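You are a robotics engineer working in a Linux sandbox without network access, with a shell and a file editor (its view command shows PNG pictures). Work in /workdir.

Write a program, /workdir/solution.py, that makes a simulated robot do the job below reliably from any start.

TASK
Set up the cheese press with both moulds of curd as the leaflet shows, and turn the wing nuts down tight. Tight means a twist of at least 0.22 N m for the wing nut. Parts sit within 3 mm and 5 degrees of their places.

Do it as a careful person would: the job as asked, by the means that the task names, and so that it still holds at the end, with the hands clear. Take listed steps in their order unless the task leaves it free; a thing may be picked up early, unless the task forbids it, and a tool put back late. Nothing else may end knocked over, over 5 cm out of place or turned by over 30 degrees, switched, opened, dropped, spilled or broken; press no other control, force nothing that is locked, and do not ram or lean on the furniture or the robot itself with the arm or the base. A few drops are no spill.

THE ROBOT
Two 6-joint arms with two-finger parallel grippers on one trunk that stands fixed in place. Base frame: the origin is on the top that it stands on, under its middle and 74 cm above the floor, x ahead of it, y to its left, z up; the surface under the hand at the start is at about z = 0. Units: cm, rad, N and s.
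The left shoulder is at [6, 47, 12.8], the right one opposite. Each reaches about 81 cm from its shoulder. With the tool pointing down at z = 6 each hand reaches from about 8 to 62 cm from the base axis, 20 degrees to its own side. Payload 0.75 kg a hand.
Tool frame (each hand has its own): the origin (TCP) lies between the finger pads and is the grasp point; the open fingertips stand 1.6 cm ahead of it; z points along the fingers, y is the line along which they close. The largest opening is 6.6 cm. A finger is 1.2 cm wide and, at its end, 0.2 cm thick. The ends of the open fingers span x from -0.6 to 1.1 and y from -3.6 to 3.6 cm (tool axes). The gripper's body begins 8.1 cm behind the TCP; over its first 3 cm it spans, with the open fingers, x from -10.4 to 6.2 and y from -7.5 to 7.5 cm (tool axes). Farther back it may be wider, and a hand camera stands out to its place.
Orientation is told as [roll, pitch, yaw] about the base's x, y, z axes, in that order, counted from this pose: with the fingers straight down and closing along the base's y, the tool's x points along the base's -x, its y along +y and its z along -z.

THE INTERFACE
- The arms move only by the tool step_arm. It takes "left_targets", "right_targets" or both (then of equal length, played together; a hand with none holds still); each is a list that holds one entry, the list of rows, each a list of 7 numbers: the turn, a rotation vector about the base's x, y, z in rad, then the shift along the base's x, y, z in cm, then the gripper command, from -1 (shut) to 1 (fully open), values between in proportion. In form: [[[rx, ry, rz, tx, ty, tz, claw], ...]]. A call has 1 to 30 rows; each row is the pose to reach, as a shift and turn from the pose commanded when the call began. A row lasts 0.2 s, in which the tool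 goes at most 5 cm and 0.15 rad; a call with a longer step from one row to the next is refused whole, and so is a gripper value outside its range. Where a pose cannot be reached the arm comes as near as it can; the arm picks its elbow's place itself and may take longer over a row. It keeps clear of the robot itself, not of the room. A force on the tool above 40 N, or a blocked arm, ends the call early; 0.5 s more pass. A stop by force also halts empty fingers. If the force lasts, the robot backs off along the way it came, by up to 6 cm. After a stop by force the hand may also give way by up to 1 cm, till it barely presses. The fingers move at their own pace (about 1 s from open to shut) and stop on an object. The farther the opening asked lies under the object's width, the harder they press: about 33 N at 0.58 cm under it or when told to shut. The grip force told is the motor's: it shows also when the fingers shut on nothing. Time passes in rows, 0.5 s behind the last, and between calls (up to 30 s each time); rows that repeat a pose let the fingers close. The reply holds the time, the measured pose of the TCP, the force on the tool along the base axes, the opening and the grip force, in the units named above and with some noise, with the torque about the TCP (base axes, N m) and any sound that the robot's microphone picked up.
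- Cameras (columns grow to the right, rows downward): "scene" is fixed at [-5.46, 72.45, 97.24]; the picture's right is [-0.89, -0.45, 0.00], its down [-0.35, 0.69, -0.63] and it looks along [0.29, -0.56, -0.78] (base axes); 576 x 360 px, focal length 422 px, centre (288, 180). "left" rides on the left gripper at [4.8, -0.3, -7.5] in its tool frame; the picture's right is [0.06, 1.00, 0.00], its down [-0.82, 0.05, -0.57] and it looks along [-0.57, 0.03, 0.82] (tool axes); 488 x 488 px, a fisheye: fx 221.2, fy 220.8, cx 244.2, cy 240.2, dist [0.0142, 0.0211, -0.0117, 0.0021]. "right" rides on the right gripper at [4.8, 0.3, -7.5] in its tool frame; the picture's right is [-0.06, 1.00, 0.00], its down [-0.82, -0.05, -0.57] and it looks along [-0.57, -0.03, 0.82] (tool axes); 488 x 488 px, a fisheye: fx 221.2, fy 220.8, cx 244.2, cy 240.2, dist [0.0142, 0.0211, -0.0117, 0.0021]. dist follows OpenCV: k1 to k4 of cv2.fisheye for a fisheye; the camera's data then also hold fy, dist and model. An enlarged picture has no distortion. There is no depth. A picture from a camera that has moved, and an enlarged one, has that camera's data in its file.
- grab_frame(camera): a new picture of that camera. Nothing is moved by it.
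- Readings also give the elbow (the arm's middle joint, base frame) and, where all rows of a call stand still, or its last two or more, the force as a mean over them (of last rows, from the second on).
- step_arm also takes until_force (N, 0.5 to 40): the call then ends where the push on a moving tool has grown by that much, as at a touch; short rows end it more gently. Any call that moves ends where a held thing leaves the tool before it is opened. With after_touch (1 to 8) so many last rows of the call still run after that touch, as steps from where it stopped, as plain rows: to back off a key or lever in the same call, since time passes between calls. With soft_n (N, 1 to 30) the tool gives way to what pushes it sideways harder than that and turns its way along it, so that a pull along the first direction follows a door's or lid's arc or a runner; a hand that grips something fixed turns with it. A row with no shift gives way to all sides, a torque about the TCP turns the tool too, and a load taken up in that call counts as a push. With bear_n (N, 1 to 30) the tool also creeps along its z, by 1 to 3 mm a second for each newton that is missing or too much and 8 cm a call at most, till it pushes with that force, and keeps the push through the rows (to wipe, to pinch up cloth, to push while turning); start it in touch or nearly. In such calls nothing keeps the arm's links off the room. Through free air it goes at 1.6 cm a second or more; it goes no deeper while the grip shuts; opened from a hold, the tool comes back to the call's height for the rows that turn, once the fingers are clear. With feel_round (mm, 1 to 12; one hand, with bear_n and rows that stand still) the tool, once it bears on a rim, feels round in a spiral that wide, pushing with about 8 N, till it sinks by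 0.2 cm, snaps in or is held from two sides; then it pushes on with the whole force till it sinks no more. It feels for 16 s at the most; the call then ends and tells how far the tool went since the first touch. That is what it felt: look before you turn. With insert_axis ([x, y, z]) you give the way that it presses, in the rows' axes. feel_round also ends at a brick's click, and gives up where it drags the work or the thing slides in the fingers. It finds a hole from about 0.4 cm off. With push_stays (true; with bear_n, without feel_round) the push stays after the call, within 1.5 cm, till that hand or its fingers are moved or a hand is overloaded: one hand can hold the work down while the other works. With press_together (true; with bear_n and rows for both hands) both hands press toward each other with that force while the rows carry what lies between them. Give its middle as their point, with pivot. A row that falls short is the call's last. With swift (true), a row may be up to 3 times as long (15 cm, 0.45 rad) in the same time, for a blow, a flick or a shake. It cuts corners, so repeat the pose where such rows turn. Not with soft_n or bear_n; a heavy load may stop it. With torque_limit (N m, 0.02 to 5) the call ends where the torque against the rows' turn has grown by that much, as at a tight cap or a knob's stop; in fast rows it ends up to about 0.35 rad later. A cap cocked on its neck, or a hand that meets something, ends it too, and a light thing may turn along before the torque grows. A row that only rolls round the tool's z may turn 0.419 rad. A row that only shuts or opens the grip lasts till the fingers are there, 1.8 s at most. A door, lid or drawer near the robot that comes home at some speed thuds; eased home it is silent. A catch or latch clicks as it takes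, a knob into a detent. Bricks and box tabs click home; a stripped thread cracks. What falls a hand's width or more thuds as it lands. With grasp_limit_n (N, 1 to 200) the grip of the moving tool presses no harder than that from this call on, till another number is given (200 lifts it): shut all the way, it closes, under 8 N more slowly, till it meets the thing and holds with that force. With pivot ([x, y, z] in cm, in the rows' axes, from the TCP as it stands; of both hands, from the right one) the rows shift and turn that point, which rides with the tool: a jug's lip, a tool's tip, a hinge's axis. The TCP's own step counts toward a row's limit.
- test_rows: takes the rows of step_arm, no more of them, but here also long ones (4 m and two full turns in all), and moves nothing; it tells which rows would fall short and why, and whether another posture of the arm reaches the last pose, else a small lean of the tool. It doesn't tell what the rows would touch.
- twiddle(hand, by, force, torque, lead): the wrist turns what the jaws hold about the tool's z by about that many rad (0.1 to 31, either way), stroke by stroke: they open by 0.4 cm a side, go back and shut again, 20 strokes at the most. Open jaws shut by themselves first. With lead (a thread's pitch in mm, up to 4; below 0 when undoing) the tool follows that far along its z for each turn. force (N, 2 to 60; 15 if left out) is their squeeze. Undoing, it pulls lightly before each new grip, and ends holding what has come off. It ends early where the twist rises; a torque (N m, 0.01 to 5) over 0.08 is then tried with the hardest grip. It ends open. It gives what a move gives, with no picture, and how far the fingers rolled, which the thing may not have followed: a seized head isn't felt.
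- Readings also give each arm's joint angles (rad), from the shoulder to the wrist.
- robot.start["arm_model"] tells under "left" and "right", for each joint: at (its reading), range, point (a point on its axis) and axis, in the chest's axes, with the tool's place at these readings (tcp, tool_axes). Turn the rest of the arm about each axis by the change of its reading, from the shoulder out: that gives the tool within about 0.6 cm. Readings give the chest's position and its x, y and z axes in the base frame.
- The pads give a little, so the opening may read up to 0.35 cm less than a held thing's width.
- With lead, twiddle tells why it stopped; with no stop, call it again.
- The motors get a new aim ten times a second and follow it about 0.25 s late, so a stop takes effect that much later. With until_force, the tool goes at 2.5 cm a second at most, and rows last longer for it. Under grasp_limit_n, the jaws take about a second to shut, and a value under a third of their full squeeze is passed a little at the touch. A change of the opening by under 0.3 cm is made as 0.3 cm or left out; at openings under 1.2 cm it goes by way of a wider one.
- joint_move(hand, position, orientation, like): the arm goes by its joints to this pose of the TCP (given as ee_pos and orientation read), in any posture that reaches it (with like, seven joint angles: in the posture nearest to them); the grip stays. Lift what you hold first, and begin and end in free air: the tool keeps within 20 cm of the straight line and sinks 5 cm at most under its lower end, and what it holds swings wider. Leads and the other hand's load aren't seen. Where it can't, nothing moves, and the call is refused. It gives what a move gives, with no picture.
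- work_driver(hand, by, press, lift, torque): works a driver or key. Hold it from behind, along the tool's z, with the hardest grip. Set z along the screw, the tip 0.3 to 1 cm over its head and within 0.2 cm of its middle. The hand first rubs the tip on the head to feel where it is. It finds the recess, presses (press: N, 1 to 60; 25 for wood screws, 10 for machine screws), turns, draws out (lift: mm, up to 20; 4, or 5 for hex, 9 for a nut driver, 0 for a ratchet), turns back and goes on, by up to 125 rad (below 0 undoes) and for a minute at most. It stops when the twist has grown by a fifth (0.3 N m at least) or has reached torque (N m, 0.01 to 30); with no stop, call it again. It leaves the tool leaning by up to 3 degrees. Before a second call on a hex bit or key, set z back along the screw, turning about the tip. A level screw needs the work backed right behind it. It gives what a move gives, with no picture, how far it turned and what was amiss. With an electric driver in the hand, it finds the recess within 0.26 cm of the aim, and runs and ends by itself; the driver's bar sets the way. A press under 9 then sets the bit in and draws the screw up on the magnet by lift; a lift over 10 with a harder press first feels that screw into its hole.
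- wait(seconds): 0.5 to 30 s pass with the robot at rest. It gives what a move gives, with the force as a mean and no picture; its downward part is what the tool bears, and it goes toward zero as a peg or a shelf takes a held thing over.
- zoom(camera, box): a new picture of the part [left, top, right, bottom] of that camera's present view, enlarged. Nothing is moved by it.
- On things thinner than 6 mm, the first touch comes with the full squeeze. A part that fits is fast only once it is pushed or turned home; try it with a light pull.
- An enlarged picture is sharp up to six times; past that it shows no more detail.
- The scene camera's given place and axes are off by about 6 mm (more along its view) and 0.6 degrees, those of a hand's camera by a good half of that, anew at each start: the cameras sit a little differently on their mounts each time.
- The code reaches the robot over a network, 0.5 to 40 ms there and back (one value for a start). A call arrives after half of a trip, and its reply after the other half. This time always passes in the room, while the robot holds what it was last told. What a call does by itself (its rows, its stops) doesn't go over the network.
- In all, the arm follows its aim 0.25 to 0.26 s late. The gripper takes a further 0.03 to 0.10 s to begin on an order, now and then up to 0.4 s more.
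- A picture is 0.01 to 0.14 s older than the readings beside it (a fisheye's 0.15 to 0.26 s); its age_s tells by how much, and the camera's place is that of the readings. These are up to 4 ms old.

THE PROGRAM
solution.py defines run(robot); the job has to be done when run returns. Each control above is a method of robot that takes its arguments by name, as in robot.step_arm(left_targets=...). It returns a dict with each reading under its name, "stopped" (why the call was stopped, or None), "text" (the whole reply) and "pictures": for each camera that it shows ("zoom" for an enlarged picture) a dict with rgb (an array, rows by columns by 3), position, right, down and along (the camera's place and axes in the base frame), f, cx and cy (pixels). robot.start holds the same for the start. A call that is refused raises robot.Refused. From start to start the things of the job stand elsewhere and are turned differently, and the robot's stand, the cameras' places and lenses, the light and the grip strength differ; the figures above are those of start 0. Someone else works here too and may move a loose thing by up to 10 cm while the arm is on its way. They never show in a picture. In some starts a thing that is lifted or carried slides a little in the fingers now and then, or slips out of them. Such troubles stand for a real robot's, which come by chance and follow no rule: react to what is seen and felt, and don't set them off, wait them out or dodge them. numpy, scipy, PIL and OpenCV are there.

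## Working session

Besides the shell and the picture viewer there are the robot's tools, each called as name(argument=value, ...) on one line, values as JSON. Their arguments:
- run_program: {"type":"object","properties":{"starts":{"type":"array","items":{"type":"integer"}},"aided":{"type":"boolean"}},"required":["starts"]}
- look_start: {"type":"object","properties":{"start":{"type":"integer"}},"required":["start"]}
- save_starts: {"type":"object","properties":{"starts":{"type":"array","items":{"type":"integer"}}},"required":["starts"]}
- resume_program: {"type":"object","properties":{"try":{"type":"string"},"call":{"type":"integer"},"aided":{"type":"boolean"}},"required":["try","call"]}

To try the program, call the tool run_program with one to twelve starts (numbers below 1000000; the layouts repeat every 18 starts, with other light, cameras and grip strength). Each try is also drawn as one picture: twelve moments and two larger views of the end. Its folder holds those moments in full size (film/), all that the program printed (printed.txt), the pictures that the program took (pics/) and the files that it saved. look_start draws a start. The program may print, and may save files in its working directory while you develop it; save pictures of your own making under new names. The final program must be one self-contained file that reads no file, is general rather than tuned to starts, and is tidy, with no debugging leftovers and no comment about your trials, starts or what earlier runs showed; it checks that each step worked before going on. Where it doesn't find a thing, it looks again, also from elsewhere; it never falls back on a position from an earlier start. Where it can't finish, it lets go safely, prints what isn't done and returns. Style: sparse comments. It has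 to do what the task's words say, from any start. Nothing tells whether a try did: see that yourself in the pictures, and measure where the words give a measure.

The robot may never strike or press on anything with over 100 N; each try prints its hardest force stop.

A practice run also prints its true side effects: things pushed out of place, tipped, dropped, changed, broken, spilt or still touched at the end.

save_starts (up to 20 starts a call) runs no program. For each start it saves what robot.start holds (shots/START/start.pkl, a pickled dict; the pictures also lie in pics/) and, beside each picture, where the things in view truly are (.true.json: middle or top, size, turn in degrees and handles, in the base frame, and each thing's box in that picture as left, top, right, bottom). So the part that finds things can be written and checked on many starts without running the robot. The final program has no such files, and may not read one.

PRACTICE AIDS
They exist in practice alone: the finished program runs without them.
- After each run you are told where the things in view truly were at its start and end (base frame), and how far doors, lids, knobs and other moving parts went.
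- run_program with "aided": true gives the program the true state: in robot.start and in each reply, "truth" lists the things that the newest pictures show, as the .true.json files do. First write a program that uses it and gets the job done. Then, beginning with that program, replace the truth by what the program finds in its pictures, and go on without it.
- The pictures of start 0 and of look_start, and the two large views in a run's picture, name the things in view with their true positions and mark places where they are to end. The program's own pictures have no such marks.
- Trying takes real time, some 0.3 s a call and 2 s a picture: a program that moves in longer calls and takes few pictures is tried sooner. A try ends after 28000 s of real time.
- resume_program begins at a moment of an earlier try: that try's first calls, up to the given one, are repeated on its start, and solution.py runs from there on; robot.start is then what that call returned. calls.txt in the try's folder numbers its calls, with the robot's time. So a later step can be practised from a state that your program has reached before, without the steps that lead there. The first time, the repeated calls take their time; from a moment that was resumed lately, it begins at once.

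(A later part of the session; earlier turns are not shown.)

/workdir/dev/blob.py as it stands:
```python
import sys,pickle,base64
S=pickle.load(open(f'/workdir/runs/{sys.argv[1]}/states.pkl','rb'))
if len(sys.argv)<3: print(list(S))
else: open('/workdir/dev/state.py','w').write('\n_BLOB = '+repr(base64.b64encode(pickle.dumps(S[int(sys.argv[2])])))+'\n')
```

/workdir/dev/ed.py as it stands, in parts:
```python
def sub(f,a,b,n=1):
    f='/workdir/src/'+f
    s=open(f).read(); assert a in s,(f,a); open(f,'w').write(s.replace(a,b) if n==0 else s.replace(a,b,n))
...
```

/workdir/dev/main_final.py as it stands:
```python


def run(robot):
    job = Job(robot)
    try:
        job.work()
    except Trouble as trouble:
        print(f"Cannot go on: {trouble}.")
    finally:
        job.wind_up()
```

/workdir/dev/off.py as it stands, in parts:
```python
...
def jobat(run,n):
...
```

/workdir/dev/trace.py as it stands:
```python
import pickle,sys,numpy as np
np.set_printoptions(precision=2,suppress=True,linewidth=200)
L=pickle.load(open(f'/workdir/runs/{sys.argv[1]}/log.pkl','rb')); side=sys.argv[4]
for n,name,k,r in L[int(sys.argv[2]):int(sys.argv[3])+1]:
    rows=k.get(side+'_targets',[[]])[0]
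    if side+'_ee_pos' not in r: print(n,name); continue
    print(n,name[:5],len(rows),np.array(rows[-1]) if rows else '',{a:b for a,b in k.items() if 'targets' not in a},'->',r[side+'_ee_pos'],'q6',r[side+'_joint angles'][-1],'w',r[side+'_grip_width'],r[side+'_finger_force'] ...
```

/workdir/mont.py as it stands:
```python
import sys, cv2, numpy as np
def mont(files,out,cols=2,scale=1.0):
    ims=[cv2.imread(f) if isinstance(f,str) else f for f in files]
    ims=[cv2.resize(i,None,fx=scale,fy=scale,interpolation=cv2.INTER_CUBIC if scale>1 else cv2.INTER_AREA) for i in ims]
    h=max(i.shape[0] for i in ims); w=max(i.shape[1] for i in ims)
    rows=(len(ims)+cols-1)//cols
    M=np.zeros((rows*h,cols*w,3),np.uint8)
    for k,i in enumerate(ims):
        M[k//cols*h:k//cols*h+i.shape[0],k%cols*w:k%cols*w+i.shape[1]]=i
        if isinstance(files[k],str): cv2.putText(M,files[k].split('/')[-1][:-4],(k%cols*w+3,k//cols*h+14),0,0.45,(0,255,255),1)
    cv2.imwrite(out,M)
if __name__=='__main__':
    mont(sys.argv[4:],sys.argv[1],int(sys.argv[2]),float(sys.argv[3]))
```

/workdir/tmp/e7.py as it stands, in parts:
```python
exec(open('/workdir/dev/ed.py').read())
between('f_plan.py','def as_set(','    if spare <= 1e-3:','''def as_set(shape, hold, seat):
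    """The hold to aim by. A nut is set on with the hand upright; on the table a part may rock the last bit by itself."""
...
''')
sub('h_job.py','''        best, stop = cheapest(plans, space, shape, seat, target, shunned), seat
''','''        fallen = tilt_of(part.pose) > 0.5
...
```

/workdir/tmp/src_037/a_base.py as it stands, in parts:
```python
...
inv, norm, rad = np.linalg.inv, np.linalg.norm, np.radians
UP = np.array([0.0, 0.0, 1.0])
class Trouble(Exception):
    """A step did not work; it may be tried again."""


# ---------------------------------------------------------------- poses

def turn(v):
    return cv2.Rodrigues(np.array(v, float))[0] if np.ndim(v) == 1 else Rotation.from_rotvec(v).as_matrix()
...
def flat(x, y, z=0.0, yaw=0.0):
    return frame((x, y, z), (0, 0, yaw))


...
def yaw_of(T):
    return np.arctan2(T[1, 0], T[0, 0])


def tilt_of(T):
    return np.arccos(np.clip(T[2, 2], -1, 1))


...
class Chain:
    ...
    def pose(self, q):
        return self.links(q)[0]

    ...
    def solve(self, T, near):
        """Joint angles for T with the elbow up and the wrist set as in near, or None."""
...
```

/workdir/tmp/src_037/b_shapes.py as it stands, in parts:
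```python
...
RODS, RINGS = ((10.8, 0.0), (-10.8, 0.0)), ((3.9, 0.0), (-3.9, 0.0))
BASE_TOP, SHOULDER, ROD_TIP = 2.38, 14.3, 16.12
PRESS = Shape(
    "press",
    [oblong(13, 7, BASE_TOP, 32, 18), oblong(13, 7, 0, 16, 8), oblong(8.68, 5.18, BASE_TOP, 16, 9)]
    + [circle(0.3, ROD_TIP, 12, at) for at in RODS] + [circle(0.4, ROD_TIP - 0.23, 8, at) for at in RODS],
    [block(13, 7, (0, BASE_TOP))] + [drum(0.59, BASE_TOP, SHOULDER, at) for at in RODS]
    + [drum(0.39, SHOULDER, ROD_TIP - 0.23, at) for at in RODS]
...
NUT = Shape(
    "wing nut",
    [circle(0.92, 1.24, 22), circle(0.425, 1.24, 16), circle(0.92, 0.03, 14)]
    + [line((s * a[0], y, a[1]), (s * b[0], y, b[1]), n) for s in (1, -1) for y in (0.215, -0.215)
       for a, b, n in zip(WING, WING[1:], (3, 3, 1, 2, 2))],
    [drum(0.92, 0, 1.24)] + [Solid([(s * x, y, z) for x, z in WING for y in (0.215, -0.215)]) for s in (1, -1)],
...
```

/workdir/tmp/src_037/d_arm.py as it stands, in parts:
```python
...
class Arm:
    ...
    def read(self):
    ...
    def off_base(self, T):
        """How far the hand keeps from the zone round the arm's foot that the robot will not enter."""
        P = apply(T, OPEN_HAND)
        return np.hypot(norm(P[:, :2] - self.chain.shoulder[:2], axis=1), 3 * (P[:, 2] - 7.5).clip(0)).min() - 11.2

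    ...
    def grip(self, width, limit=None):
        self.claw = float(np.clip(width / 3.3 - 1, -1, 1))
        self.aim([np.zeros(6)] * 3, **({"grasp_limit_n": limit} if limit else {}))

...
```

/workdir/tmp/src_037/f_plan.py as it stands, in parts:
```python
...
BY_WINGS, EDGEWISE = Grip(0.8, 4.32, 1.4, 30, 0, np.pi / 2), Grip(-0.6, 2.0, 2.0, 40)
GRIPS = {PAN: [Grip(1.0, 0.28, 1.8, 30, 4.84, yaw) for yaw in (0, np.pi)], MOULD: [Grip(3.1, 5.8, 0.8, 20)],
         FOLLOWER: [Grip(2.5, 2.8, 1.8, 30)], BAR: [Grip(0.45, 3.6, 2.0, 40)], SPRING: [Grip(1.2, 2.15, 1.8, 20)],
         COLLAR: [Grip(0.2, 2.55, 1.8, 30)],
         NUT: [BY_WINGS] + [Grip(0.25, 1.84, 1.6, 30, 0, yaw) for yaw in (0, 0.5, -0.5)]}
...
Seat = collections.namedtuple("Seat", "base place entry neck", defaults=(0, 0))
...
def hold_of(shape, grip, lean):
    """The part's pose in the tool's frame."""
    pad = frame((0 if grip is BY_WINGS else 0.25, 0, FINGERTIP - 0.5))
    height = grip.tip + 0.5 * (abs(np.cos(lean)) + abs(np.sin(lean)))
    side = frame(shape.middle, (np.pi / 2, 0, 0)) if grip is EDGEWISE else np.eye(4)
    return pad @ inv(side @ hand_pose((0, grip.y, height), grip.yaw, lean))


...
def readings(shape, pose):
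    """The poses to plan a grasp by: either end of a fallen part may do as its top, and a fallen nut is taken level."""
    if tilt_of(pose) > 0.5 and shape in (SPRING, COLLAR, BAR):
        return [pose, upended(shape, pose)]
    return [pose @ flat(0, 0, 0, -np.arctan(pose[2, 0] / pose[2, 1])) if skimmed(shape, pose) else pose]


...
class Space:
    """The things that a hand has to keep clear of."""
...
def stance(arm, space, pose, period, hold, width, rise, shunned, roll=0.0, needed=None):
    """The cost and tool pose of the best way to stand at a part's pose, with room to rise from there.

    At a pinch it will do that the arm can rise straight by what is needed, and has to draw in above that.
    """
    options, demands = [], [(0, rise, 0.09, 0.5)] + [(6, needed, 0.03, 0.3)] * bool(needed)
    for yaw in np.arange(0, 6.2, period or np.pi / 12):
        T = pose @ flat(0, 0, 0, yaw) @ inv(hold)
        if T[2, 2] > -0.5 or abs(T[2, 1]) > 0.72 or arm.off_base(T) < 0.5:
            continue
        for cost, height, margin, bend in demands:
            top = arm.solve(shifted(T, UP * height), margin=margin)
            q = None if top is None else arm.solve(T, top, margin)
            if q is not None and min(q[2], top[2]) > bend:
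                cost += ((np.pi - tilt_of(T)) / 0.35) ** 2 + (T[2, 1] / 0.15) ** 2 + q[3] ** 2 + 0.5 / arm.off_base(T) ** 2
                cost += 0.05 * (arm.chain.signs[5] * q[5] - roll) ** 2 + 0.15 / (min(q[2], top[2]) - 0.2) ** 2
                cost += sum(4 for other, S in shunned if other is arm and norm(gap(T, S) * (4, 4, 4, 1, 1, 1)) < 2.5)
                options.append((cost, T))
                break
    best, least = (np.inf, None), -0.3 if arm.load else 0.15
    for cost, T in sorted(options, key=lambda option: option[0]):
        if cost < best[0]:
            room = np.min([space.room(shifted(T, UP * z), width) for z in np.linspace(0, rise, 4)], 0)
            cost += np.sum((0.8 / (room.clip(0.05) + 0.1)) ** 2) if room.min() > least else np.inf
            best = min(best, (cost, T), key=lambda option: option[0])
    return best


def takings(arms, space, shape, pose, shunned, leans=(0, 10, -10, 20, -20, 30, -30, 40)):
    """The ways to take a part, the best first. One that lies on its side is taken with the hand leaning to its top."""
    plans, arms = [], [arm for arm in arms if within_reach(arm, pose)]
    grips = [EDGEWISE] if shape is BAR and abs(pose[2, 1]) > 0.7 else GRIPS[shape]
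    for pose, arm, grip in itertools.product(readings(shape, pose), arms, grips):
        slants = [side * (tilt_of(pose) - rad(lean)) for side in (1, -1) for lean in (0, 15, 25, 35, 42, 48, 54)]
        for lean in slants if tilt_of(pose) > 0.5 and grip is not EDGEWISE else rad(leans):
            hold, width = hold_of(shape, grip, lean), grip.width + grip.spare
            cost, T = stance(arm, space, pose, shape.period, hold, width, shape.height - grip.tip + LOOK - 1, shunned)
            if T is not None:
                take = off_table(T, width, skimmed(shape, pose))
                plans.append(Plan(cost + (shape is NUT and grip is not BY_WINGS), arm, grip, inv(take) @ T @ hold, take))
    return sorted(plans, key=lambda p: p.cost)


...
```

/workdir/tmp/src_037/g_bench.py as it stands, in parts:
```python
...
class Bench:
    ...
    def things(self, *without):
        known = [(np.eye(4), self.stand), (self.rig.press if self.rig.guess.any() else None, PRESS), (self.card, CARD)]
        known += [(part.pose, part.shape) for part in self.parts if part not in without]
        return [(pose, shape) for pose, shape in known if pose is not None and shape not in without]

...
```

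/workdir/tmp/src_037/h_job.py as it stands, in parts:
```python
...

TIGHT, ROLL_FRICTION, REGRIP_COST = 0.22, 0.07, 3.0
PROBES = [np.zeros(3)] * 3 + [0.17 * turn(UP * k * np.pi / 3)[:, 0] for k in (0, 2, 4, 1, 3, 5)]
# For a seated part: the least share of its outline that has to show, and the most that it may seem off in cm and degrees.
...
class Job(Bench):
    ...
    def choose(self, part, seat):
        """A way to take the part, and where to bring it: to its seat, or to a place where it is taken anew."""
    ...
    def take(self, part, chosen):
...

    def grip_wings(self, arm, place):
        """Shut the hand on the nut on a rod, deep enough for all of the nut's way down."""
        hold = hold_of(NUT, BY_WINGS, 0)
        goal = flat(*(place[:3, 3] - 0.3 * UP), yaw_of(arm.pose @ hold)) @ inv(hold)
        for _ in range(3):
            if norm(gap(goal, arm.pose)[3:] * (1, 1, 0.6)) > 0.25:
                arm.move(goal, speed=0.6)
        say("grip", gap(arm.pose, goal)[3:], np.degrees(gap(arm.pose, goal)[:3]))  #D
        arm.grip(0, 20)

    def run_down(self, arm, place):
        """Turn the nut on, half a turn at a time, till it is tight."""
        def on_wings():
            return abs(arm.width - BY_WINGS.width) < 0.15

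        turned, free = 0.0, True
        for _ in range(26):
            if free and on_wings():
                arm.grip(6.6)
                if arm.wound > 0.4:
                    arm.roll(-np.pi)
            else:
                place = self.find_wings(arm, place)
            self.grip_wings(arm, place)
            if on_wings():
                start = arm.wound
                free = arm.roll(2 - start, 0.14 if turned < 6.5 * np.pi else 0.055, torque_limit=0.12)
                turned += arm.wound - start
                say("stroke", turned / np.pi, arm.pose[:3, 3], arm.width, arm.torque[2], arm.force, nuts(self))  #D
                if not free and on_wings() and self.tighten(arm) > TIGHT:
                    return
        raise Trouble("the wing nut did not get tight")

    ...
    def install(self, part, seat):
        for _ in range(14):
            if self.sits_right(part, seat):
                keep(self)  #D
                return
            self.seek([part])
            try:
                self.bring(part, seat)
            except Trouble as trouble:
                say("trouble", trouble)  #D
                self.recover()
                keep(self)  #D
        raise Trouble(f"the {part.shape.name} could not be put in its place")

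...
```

```bash
cd /workdir && for s in 173 175; do echo == $s; awk '/plan wing nut/{f=1} f' runs/037_start$s/notes.txt | grep -v "settle\|  down\|lead\|sized\|wings\|\] grip\|creep" | cut -c1-170 | head -60; done
```

```text
== 173
[493] plan wing nut right 5.10 4.32 lean 0.00 0.00 relay [15.  0.] [ 19.16 -16.03   2.61]
[498] confirm wing nut [ 19.27 -16.04   1.51] 112.02 0.66 0.73 true [18.6, -16.2, 1.3] y-68 t0
[503] take [ 0.05 -0.06 -0.51]
[507] hold wing nut 4.29 0.73 78 [ 0.16 -0.84  0.17] [-0.14  0.04 -0.13]
[510] hold wing nut 4.29 0.70 78 [0.14 0.28 0.03] [-0.01 -0.01  0.03]
[513] entry 0 [ 0.13 -0.07  0.27] [-0.09 -0.01  0.03] [-0.1 -1.5  5.8]
[517] plan wing nut left 1.30 4.32 lean 0.00 0.00  [14.88  0.02  2.46]
[525] confirm wing nut [14.68 -0.15  1.5 ] -89.48 0.69 0.74 true [14.3, -0.1, 1.3] y-89 t0
[529] take [-0.02  0.12 -0.17]
[533] hold wing nut 4.29 0.69 78 [ 0.18 -0.34 -0.06] [-0.09 -0.   -0.07]
[537] hold wing nut 4.29 0.81 79 [-0.28  1.64  0.04] [ 0.08 -0.01  0.07]
[538] seat press 0.92 76 [0.   0.01 0.07]
[539]  close 0.94 36 [-0.05  0.06 -0.06]
[550]   sink [-0.06  0.02  1.45] [-0.3  1.   0.3] [0.   2.57 0.   0.   0.   0.58] [29.8, 21.0, 17.9] -1 2
[551]   sink [-0.07  0.03  1.14] [-0.6  0.7  0.1] [0.   5.62 0.   0.   0.   0.89] [29.8, 21.0, 17.6] -1 2
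[552]   sink [ 0.09 -0.05  0.91] [-0.4  0.6  3.3] [0.   6.78 0.   0.35 0.   1.03] [30.0, 20.9, 17.3] 0 4
[553]   sink [ 0.12 -0.1   0.85] [-0.3  2.3  8.4] [ 0.   14.4   0.    0.35  0.35  1.03] [30.0, 20.8, 17.2] 0 0
[555] first -2.80 [ 0.1  -0.06  0.68] [0.3 1.1 8.6] [0.04 0.03 0.09]  [30.0, 20.8, 17.1] 63 0
[558] pull 0.00 [  7.3  -7.2 -11.9] 4.29 [30.0, 20.8, 17.1] 62 0
[566] stroke 0.74 [30.5  20.8  17.37] 4.19 0.09 [-0.3 -1.6 -1.9] [30.0, 20.8, 17.1] -71 0
[570] stroke 1.74 [30.48 20.8  17.61] 4.30 0.09 [-0.6 -0.1 -0.6] [30.0, 20.8, 17.0] 110 0
[673] stroke 2.69 [30.52 20.79 17.51] 4.30 0.05 [-0.4  1.   1.6] [30.0, 20.8, 17.0] -72 0
[684] stroke 3.69 [30.53 20.81 17.34] 4.28 0.06 [-0.3 -1.1  1.1] [30.0, 20.8, 16.9] 108 0
[695] stroke 4.69 [30.54 20.82 17.43] 4.30 0.07 [ 0.4 -1.   3.6] [30.0, 20.8, 16.8] -72 0
[699] stroke 5.68 [30.6  20.82 17.04] 4.15 0.10 [ 1.7 -0.9 -0.4] [30.0, 20.8, 16.8] 109 0
[714] stroke 6.69 [30.51 20.82 17.24] 4.30 0.07 [ 0.7 -3.2  0.1] [30.0, 20.8, 16.7] -72 0
[721] stroke 7.68 [30.77 20.9  17.74] 4.30 0.08 [ 4.3 -1.6 -3.5] [30.0, 20.8, 16.7] 109 0
[728] stroke 8.68 [30.51 20.81 17.36] 4.30 0.08 [-0.2  0.   1.5] [30.0, 20.8, 16.6] -71 0
[730] trouble the wing nut did not get tight
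[763] confirm wing nut [17.1  48.07  1.21] 90.36 0.44 0.26 true [30.0, 20.8, 16.6] y-71 t0
[798] trouble no hand can bring the wing nut to its place
[813] trouble no hand can bring the wing nut to its place
[828] trouble no hand can bring the wing nut to its place
[844] trouble no hand can bring the wing nut to its place
[858] trouble no hand can bring the wing nut to its place
[873] trouble no hand can bring the wing nut to its place
[888] trouble no hand can bring the wing nut to its place
[905] trouble no hand can bring the wing nut to its place
[920] trouble no hand can bring the wing nut to its place
[934] trouble no hand can bring the wing nut to its place
[949] trouble no hand can bring the wing nut to its place
[965] trouble no hand can bring the wing nut to its place
[965] TROUBLE the wing nut could not be put in its place
== 175
[532] plan wing nut right 0.90 4.32 lean 0.00 0.00  [ 30.48 -42.03   2.52]
[537] confirm wing nut [ 30.3  -42.18   1.54] 97.30 0.72 0.76 true [30.7, -42.2, 1.3] y-82 t0
[545] take [ 0.14  0.07 -0.1 ]
[548] hold wing nut 4.29 0.71 79 [0.12 0.04 0.41] [ 0.06 -0.02 -0.15]
[552] hold wing nut 4.29 0.79 79 [-0.33  0.07  0.05] [ 0.02  0.01 -0.04]
[553] seat press 0.93 106 [-0.1  -0.03 -0.04]
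[554]  close 0.86 22 [-0.02 -0.    0.04]
[560]   sink [0.01 0.01 1.16] [0.5 0.3 1. ] [0.   1.57 0.   0.   0.   0.  ] [19.9, -15.7, 17.5] 121 2
[561]   sink [ 0.12 -0.08  1.07] [-2.1 -2.7  6.3] [ 0.   10.29  0.    0.    0.    0.  ] [20.0, -15.8, 17.2] 120 0
[562]   sink [ 0.12 -0.09  1.06] [-1.6 -4.6 11.1] [ 0.   16.88  0.    0.   -2.21  0.  ] [20.0, -15.8, 17.2] 120 0
[564] first 2.81 [ 0.07 -0.08  0.77] [ 0.7 -2.6  8.2] [-0.06 -0.04  0.04]  [20.0, -15.8, 17.1] 180 0
[567] pull 0.02 [  3.3   8.  -12.7] 4.29 [20.0, -15.8, 17.1] 180 0
[751] trouble the wing nut did not get tight
[786] confirm wing nut [ 18.   -19.02   1.17] -0.04 0.42 0.32 true [20.0, -15.8, 17.1] y178 t0
[831] trouble no hand can bring the wing nut to its place
[979] trouble no hand can bring the wing nut to its place
[997] trouble no hand can bring the wing nut to its place
[1015] trouble no hand can bring the wing nut to its place
[1048] confirm wing nut [19.4  10.7   1.23] 2.71 0.44 0.34 true [20.0, -15.8, 17.1] y178 t0
[1066] confirm wing nut [20.48  9.73  1.28] 19.32 0.40 0.34 true [20.0, -15.8, 17.1] y178 t0
[1084] confirm wing nut [38.01 61.87  1.24] 19.00 0.47 0.41 true [20.0, -15.8, 17.1] y178 t0
[1167] trouble no hand can bring the wing nut to its place
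[1330] confirm wing nut [ 20.45 -19.31   1.25] -173.61 0.41 0.55 true [20.0, -15.8, 17.1] y178 t0
[1376] confirm wing nut [28.06  5.95  1.14] 99.77 0.42 0.33 true [20.0, -15.8, 17.1] y178 t0
[1397] TROUBLE not found: wing nut
```

```bash
cd /workdir && python dev/blob.py 037_start178 | tail -18; python dev/trace.py 037_start178 578 588 right; cat > tmp/t1.py <<'E'
exec(open('/workdir/dev/off.py').read())
job=jobat('037_start178',597)
part=[p for p in job.parts if p.shape is NUT and not p.seated]
for p in part: print(p.pose[:3,3],p.found,np.degrees(tilt_of(p.pose)))
part=min(part,key=lambda p:norm(p.pose[:2,3]-(18,-40.7)))
print(part.pose)
space=Space(job.things(part))
plans=takings(job.arms,space,NUT,part.pose,[])
for p in plans: print(p.cost,p.arm.side,p.grip.width,180-np.degrees(tilt_of(p.take)),p.take[:3,2],p.take[:3,0])
print(job.arms[1].chain.shoulder)
E
python tmp/t1.py
```

```text
[65, 165, 213, 252, 285, 321, 368, 383, 449, 487, 515, 571, 586, 597, 608, 619, 629, 661, 672, 704, 715, 748, 760, 772, 784, 793]
578 step_ 3 [ 0.   -0.    0.   -0.05  0.09 -0.98  0.73] {} -> [21.15, -40.6, 4.79] q6 0.314 w 5.69 0.1 [0.0, -0.9, 0.8] 
579 step_ 3 [ 0.    0.01  0.   -0.04 -0.01 -1.11  0.73] {} -> [21.04, -40.52, 3.66] q6 0.302 w 5.69 0.1 [-0.5, 1.2, 0.8] 
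580 step_ 3 [ 0.01 -0.02 -0.01  0.22  0.07 -0.76  0.73] {} -> [21.22, -40.45, 2.91] q6 0.302 w 5.69 0.0 [-0.6, 0.5, 2.2] 
581 step_ 3 [-0.01  0.02  0.   -0.21 -0.1  -0.38  0.73] {} -> [21.04, -40.63, 2.44] q6 0.316 w 5.69 0.0 [0.4, -0.3, 0.5] 
582 step_ 3 [ 0.  0.  0.  0.  0.  0. -1.] {'grasp_limit_n': 30} -> [20.99, -40.67, 2.39] q6 0.309 w 4.3 21.2 [0.2, 0.1, 6.1] 
583 step_ 3 [ 0.   -0.02 -0.    0.43  0.1   2.58 -1.  ] {} -> [20.98, -40.73, 4.47] q6 0.304 w 4.3 21.2 [-0.2, 0.1, -2.4] 
584 zoom
585 step_ 28 [-0.15  0.09  2.64 11.3  17.86 17.08 -1.  ] {} -> [23.47, -38.94, 6.75] q6 -0.014 w 0.84 0.0 [-1.6, -1.2, -0.4] stopped row 5  the held thing le
586 step_ 4 [ 0.  0.  0.  0.  0.  0. -1.] {} -> [23.46, -38.91, 6.77] q6 -0.019 w 0.0 16.0 [0.2, 0.3, -0.4] 
587 step_ 7 [ 0.02 -0.05 -0.38  4.39  0.81 15.87 -1.  ] {} -> [27.8, -37.86, 21.99] q6 0.297 w 0.0 15.8 [-0.4, -0.8, -2.4] 
588 step_ 3 [0. 0. 0. 0. 0. 0. 1.] {} -> [27.84, -37.91, 22.03] q6 0.298 w 6.59 0.1 [-1.0, -1.0, -1.0] 
[ 13.48 -34.14  -0.06] True 0.0
[ 19.24 -40.88   1.49] False 119.10888716761367
[[ -0.03  -0.49  -0.87  19.24]
 [ -1.    -0.04   0.06 -40.88]
 [ -0.06   0.87  -0.49   1.49]
 [  0.     0.     0.     1.  ]]
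[  6.01 -47.01  12.83]
```

```bash
cd /workdir && cp -r src tmp/src_037b && cat > tmp/e.py <<'E'
exec(open('/workdir/dev/ed.py').read())
sub('f_plan.py',"for lean in (0, 15, 25, 35, 42, 48, 54)]","for lean in (-30, -15, 0, 15, 25, 35, 42, 48, 54)]")
E
python tmp/e.py; cat >> tmp/t1.py <<'E'
import time;t=time.time()
seat=Seat(PRESS, flat(*RODS[0], 15.3), ROD_TIP - 15.3, SHOULDER - 15.3)
b,stop=job.choose(part,seat); print(b.cost,b.arm and b.arm.side,b.take,stop and stop.place,time.time()-t)
arm=job.arms[1]
for g in GRIPS[NUT]:
  for lean in (-45,-30,-15,0,15,30):
    for pose in readings(NUT,part.pose):
      out=[]
      for side in (1,-1):
        hold=hold_of(NUT,g,side*(tilt_of(pose)-rad(lean)))
        for yaw in (0,np.pi):
            T=pose@flat(0,0,0,yaw)@inv(hold)
            if T[2,2]<-0.5: out.append((round(arm.off_base(T),1),arm.solve(T) is not None,T[:3,2].round(1)))
      print(g.width,g.yaw,lean,out)
E
python tmp/t1.py
```

```text
[ 13.48 -34.14  -0.06] True 0.0
[ 19.24 -40.88   1.49] False 119.10888716761367
[[ -0.03  -0.49  -0.87  19.24]
 [ -1.    -0.04   0.06 -40.88]
 [ -0.06   0.87  -0.49   1.49]
 [  0.     0.     0.     1.  ]]
[  6.01 -47.01  12.83]
inf None None None 0.007941007614135742
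4.32 1.5707963267948966 -45 [(np.float64(0.5), True, array([-0.7,  0. , -0.7])), (np.float64(0.1), True, array([-0.7,  0. , -0.7]))]
4.32 1.5707963267948966 -30 [(np.float64(0.5), True, array([-0.5,  0. , -0.9])), (np.float64(-0.0), True, array([-0.5,  0. , -0.9]))]
4.32 1.5707963267948966 -15 [(np.float64(-0.0), True, array([-0.3,  0. , -1. ])), (np.float64(-0.5), True, array([-0.3,  0. , -1. ]))]
4.32 1.5707963267948966 0 [(np.float64(-1.7), True, array([-0.,  0., -1.])), (np.float64(-2.2), True, array([-0.,  0., -1.]))]
4.32 1.5707963267948966 15 [(np.float64(-5.8), True, array([ 0.3, -0. , -1. ])), (np.float64(-4.9), True, array([ 0.3, -0. , -1. ]))]
4.32 1.5707963267948966 30 [(np.float64(-6.8), True, array([ 0.5, -0. , -0.9])), (np.float64(-7.5), True, array([ 0.5, -0. , -0.9]))]
1.84 0 -45 []
1.84 0 -30 []
1.84 0 -15 []
1.84 0 0 []
1.84 0 15 []
1.84 0 30 []
1.84 0.5 -45 [(np.float64(1.8), True, array([-0.8,  0.3, -0.6])), (np.float64(1.7), True, array([-0.8,  0.3, -0.6]))]
1.84 0.5 -30 [(np.float64(1.7), True, array([-0.6,  0.5, -0.6])), (np.float64(1.6), True, array([-0.6,  0.5, -0.6]))]
1.84 0.5 -15 [(np.float64(-1.3), True, array([-0.4,  0.7, -0.6])), (np.float64(-0.6), True, array([-0.4,  0.7, -0.6]))]
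1.84 0.5 0 [(np.float64(-5.2), True, array([-0.2,  0.8, -0.6])), (np.float64(-3.0), True, array([-0.2,  0.8, -0.6]))]
1.84 0.5 15 [(np.float64(-7.8), True, array([ 0.1,  0.8, -0.5])), (np.float64(-5.2), True, array([ 0.1,  0.8, -0.5]))]
1.84 0.5 30 []
1.84 -0.5 -45 [(np.float64(0.3), True, array([-0.8, -0.2, -0.6])), (np.float64(0.3), True, array([-0.8, -0.2, -0.6]))]
1.84 -0.5 -30 [(np.float64(0.3), True, array([-0.7, -0.4, -0.6])), (np.float64(0.3), True, array([-0.7, -0.4, -0.6]))]
1.84 -0.5 -15 [(np.float64(0.2), True, array([-0.5, -0.6, -0.6])), (np.float64(0.1), True, array([-0.5, -0.6, -0.6]))]
1.84 -0.5 0 [(np.float64(0.1), True, array([-0.3, -0.8, -0.6])), (np.float64(0.0), True, array([-0.3, -0.8, -0.6]))]
1.84 -0.5 15 [(np.float64(0.0), True, array([-0. , -0.9, -0.5])), (np.float64(-0.0), True, array([-0. , -0.9, -0.5]))]
1.84 -0.5 30 []
```

```bash
cd /workdir && cat > tmp/e.py <<'E'
exec(open('/workdir/dev/ed.py').read())
sub('f_plan.py',"arm.off_base(T) < 0.5:","arm.off_base(T) < 0.25:")
E
python tmp/e.py; python tmp/t1.py | head -22
```

```text
[ 13.48 -34.14  -0.06] True 0.0
[ 19.24 -40.88   1.49] False 119.10888716761367
[[ -0.03  -0.49  -0.87  19.24]
 [ -1.    -0.04   0.06 -40.88]
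 [ -0.06   0.87  -0.49   1.49]
 [  0.     0.     0.     1.  ]]
5.704617113635718 right 4.32 30.00000000000003 [-0.5   0.03 -0.87] [ 0.86 -0.06 -0.5 ]
[  6.01 -47.01  12.83]
8.389416654948995 right [[  0.86  -0.06  -0.5   18.52]
 [ -0.06  -1.     0.03 -40.83]
 [ -0.5   -0.    -0.87   1.98]
 [  0.     0.     0.     1.  ]] [[ -0.32  -0.47  -0.82  34.01]
 [ -0.95   0.16   0.27 -33.33]
 [  0.     0.87  -0.5    1.42]
 [  0.     0.     0.     1.  ]] 5.1822004318237305
4.32 1.5707963267948966 -45 [(np.float64(0.5), True, array([-0.7,  0. , -0.7])), (np.float64(0.1), True, array([-0.7,  0. , -0.7]))]
4.32 1.5707963267948966 -30 [(np.float64(0.5), True, array([-0.5,  0. , -0.9])), (np.float64(-0.0), True, array([-0.5,  0. , -0.9]))]
4.32 1.5707963267948966 -15 [(np.float64(-0.0), True, array([-0.3,  0. , -1. ])), (np.float64(-0.5), True, array([-0.3,  0. , -1. ]))]
4.32 1.5707963267948966 0 [(np.float64(-1.7), True, array([-0.,  0., -1.])), (np.float64(-2.2), True, array([-0.,  0., -1.]))]
4.32 1.5707963267948966 15 [(np.float64(-5.8), True, array([ 0.3, -0. , -1. ])), (np.float64(-4.9), True, array([ 0.3, -0. , -1. ]))]
4.32 1.5707963267948966 30 [(np.float64(-6.8), True, array([ 0.5, -0. , -0.9])), (np.float64(-7.5), True, array([ 0.5, -0. , -0.9]))]
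1.84 0 -45 []
```

```bash
cd /workdir && cat > tmp/e.py <<'E'
exec(open('/workdir/dev/ed.py').read())
sub('h_job.py','''    def grip_wings(self, arm, place):
        """Shut the hand on the nut on a rod, deep enough for all of the nut's way down."""
        hold = hold_of(NUT, BY_WINGS, 0)
        goal = flat(*(place[:3, 3] - 0.3 * UP), yaw_of(arm.pose @ hold)) @ inv(hold)
''','''    def grip_wings(self, arm, foot):
        """Shut the hand on the nut on a rod, with the pads level with the wings."""
        hold = hold_of(NUT, BY_WINGS, 0)
        goal = flat(*foot, yaw_of(arm.pose @ hold)) @ inv(hold)
''')
sub('h_job.py',"for _ in range(26):","for _ in range(32):")
sub('h_job.py',"self.grip_wings(arm, place)\n","self.grip_wings(arm, place[:3, 3] + UP * max(0, THREAD - PITCH * turned / (2 * np.pi)))\n")
sub('h_job.py','''        raise Trouble("the wing nut did not get tight")''','''        raise Halt("the wing nut did not get tight")''')
sub('h_job.py',"TIGHT, ROLL_FRICTION, REGRIP_COST = 0.22, 0.07, 3.0\n","TIGHT, THREAD, PITCH, ROLL_FRICTION, REGRIP_COST = 0.22, 0.65, 0.15, 0.07, 3.0\n")
sub('a_base.py','''    """A step did not work; it may be tried again."""
''','''    """A step did not work; it may be tried again."""


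class Halt(Exception):
    """The job cannot go on."""
''')
E
python tmp/e.py; sed -i 's/except Trouble as t/except (Trouble, Halt) as t/' dev/main.py dev/main_final.py dev/main_resume.py; grep -n "Halt" dev/*.py; ./build.sh; grep -h "stroke" runs/037_start168/notes.txt | head -24 | cut -c1-150
```

```text
dev/main.py:7:    except (Trouble, Halt) as t:
dev/main_final.py:7:    except (Trouble, Halt) as trouble:
dev/main_resume.py:17:    except (Trouble, Halt) as t:
2111 solution.py
[544] stroke 0.80 [ 29.87 -10.73  17.54] 4.28 0.07 [0.3 1.  1.7] [30.0, -10.8, 17.1] 34 0
[548] stroke 1.79 [ 29.81 -10.64  17.41] 4.26 0.05 [ 0.4  2.9 -0.1] [30.0, -10.8, 17.0] -146 0
[552] stroke 2.79 [ 29.85 -10.7   17.26] 4.16 0.10 [-0.1  0.7  0.1] [30.0, -10.8, 17.0] 35 0
[560] stroke 3.79 [ 29.94 -10.78  17.35] 4.28 0.07 [0.8 0.  2.1] [30.0, -10.8, 16.9] -146 0
[571] stroke 4.79 [ 29.86 -10.65  17.48] 4.30 0.06 [0.1 0.9 3. ] [30.0, -10.8, 16.9] 34 0
[582] stroke 5.79 [ 29.91 -10.77  17.54] 4.30 0.10 [ 0.1 -0.5  5. ] [30.0, -10.8, 16.8] -146 0
[586] stroke 6.79 [ 29.84 -10.65  17.33] 4.30 0.09 [0.8 1.2 1. ] [30.0, -10.8, 16.7] 35 0
[592] stroke 7.79 [ 29.81 -10.61  17.2 ] 4.30 0.09 [ 1.6  1.4 -0.8] [30.0, -10.8, 16.7] -145 0
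[598] stroke 8.78 [ 29.84 -10.64  17.13] 4.30 0.05 [ 0.5  1.1 -1. ] [30.0, -10.8, 16.6] 36 0
[604] stroke 9.78 [ 29.84 -10.64  17.08] 4.30 0.07 [1.7 2.7 1.4] [30.0, -10.8, 16.5] -143 0
[609] stroke 10.54 [ 29.8  -10.66  17.05] 4.32 -0.27 [-0.1  1.1  1.1] [30.0, -10.8, 16.5] 79 0
[706] stroke 0.75 [29.62 10.98 17.62] 4.28 0.11 [ 0.5 -1.9  0.3] [30.0, 10.8, 17.1] -83 0 [30.0, -10.8, 16.5] 76 0
[710] stroke 1.74 [29.53 10.97 17.35] 4.14 0.08 [ 1.6 -3.5  0.1] [30.0, 10.8, 17.0] 98 0 [30.0, -10.8, 16.5] 76 0
[761] stroke 2.72 [29.52 10.95 17.48] 4.28 0.12 [-2.   0.2  0.7] [30.0, 10.8, 17.0] -83 0 [30.0, -10.8, 16.5] 76 0
[772] stroke 3.72 [29.59 10.96 17.21] 4.14 0.07 [ 1.5 -2.   2.2] [30.0, 10.8, 16.9] 98 0 [30.0, -10.8, 16.5] 76 0
[780] stroke 4.72 [29.46 10.96 17.43] 4.30 0.06 [-2.7 -0.1  6.1] [30.0, 10.8, 16.8] -83 0 [30.0, -10.8, 16.5] 76 0
[798] stroke 5.71 [29.58 10.96 17.38] 4.30 0.07 [-0.3 -0.7  3.7] [30.0, 10.8, 16.8] 97 0 [30.0, -10.8, 16.5] 76 0
[803] stroke 6.70 [29.57 10.95 17.51] 4.30 0.05 [ 0.2  0.8 -3.2] [30.0, 10.8, 16.7] -82 0 [30.0, -10.8, 16.5] 76 0
[810] stroke 7.70 [29.68 10.98 17.28] 4.30 0.11 [ 1.  -2.2  4.3] [30.0, 10.8, 16.7] 99 0 [30.0, -10.8, 16.5] 76 0
[816] stroke 8.69 [29.6  10.97 17.11] 4.28 0.10 [ 0.2 -1.6  0.8] [30.0, 10.8, 16.6] -81 0 [30.0, -10.8, 16.5] 76 0
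[823] stroke 9.69 [29.48 10.95 17.68] 4.30 0.08 [0.  2.  1.2] [30.0, 10.8, 16.5] 100 0 [30.0, -10.8, 16.5] 76 0
[829] stroke 10.30 [29.56 10.98 17.36] 4.30 -0.29 [1.3 0.8 1.8] [30.0, 10.8, 16.5] -10 0 [30.0, -10.8, 16.5] 76 0
```

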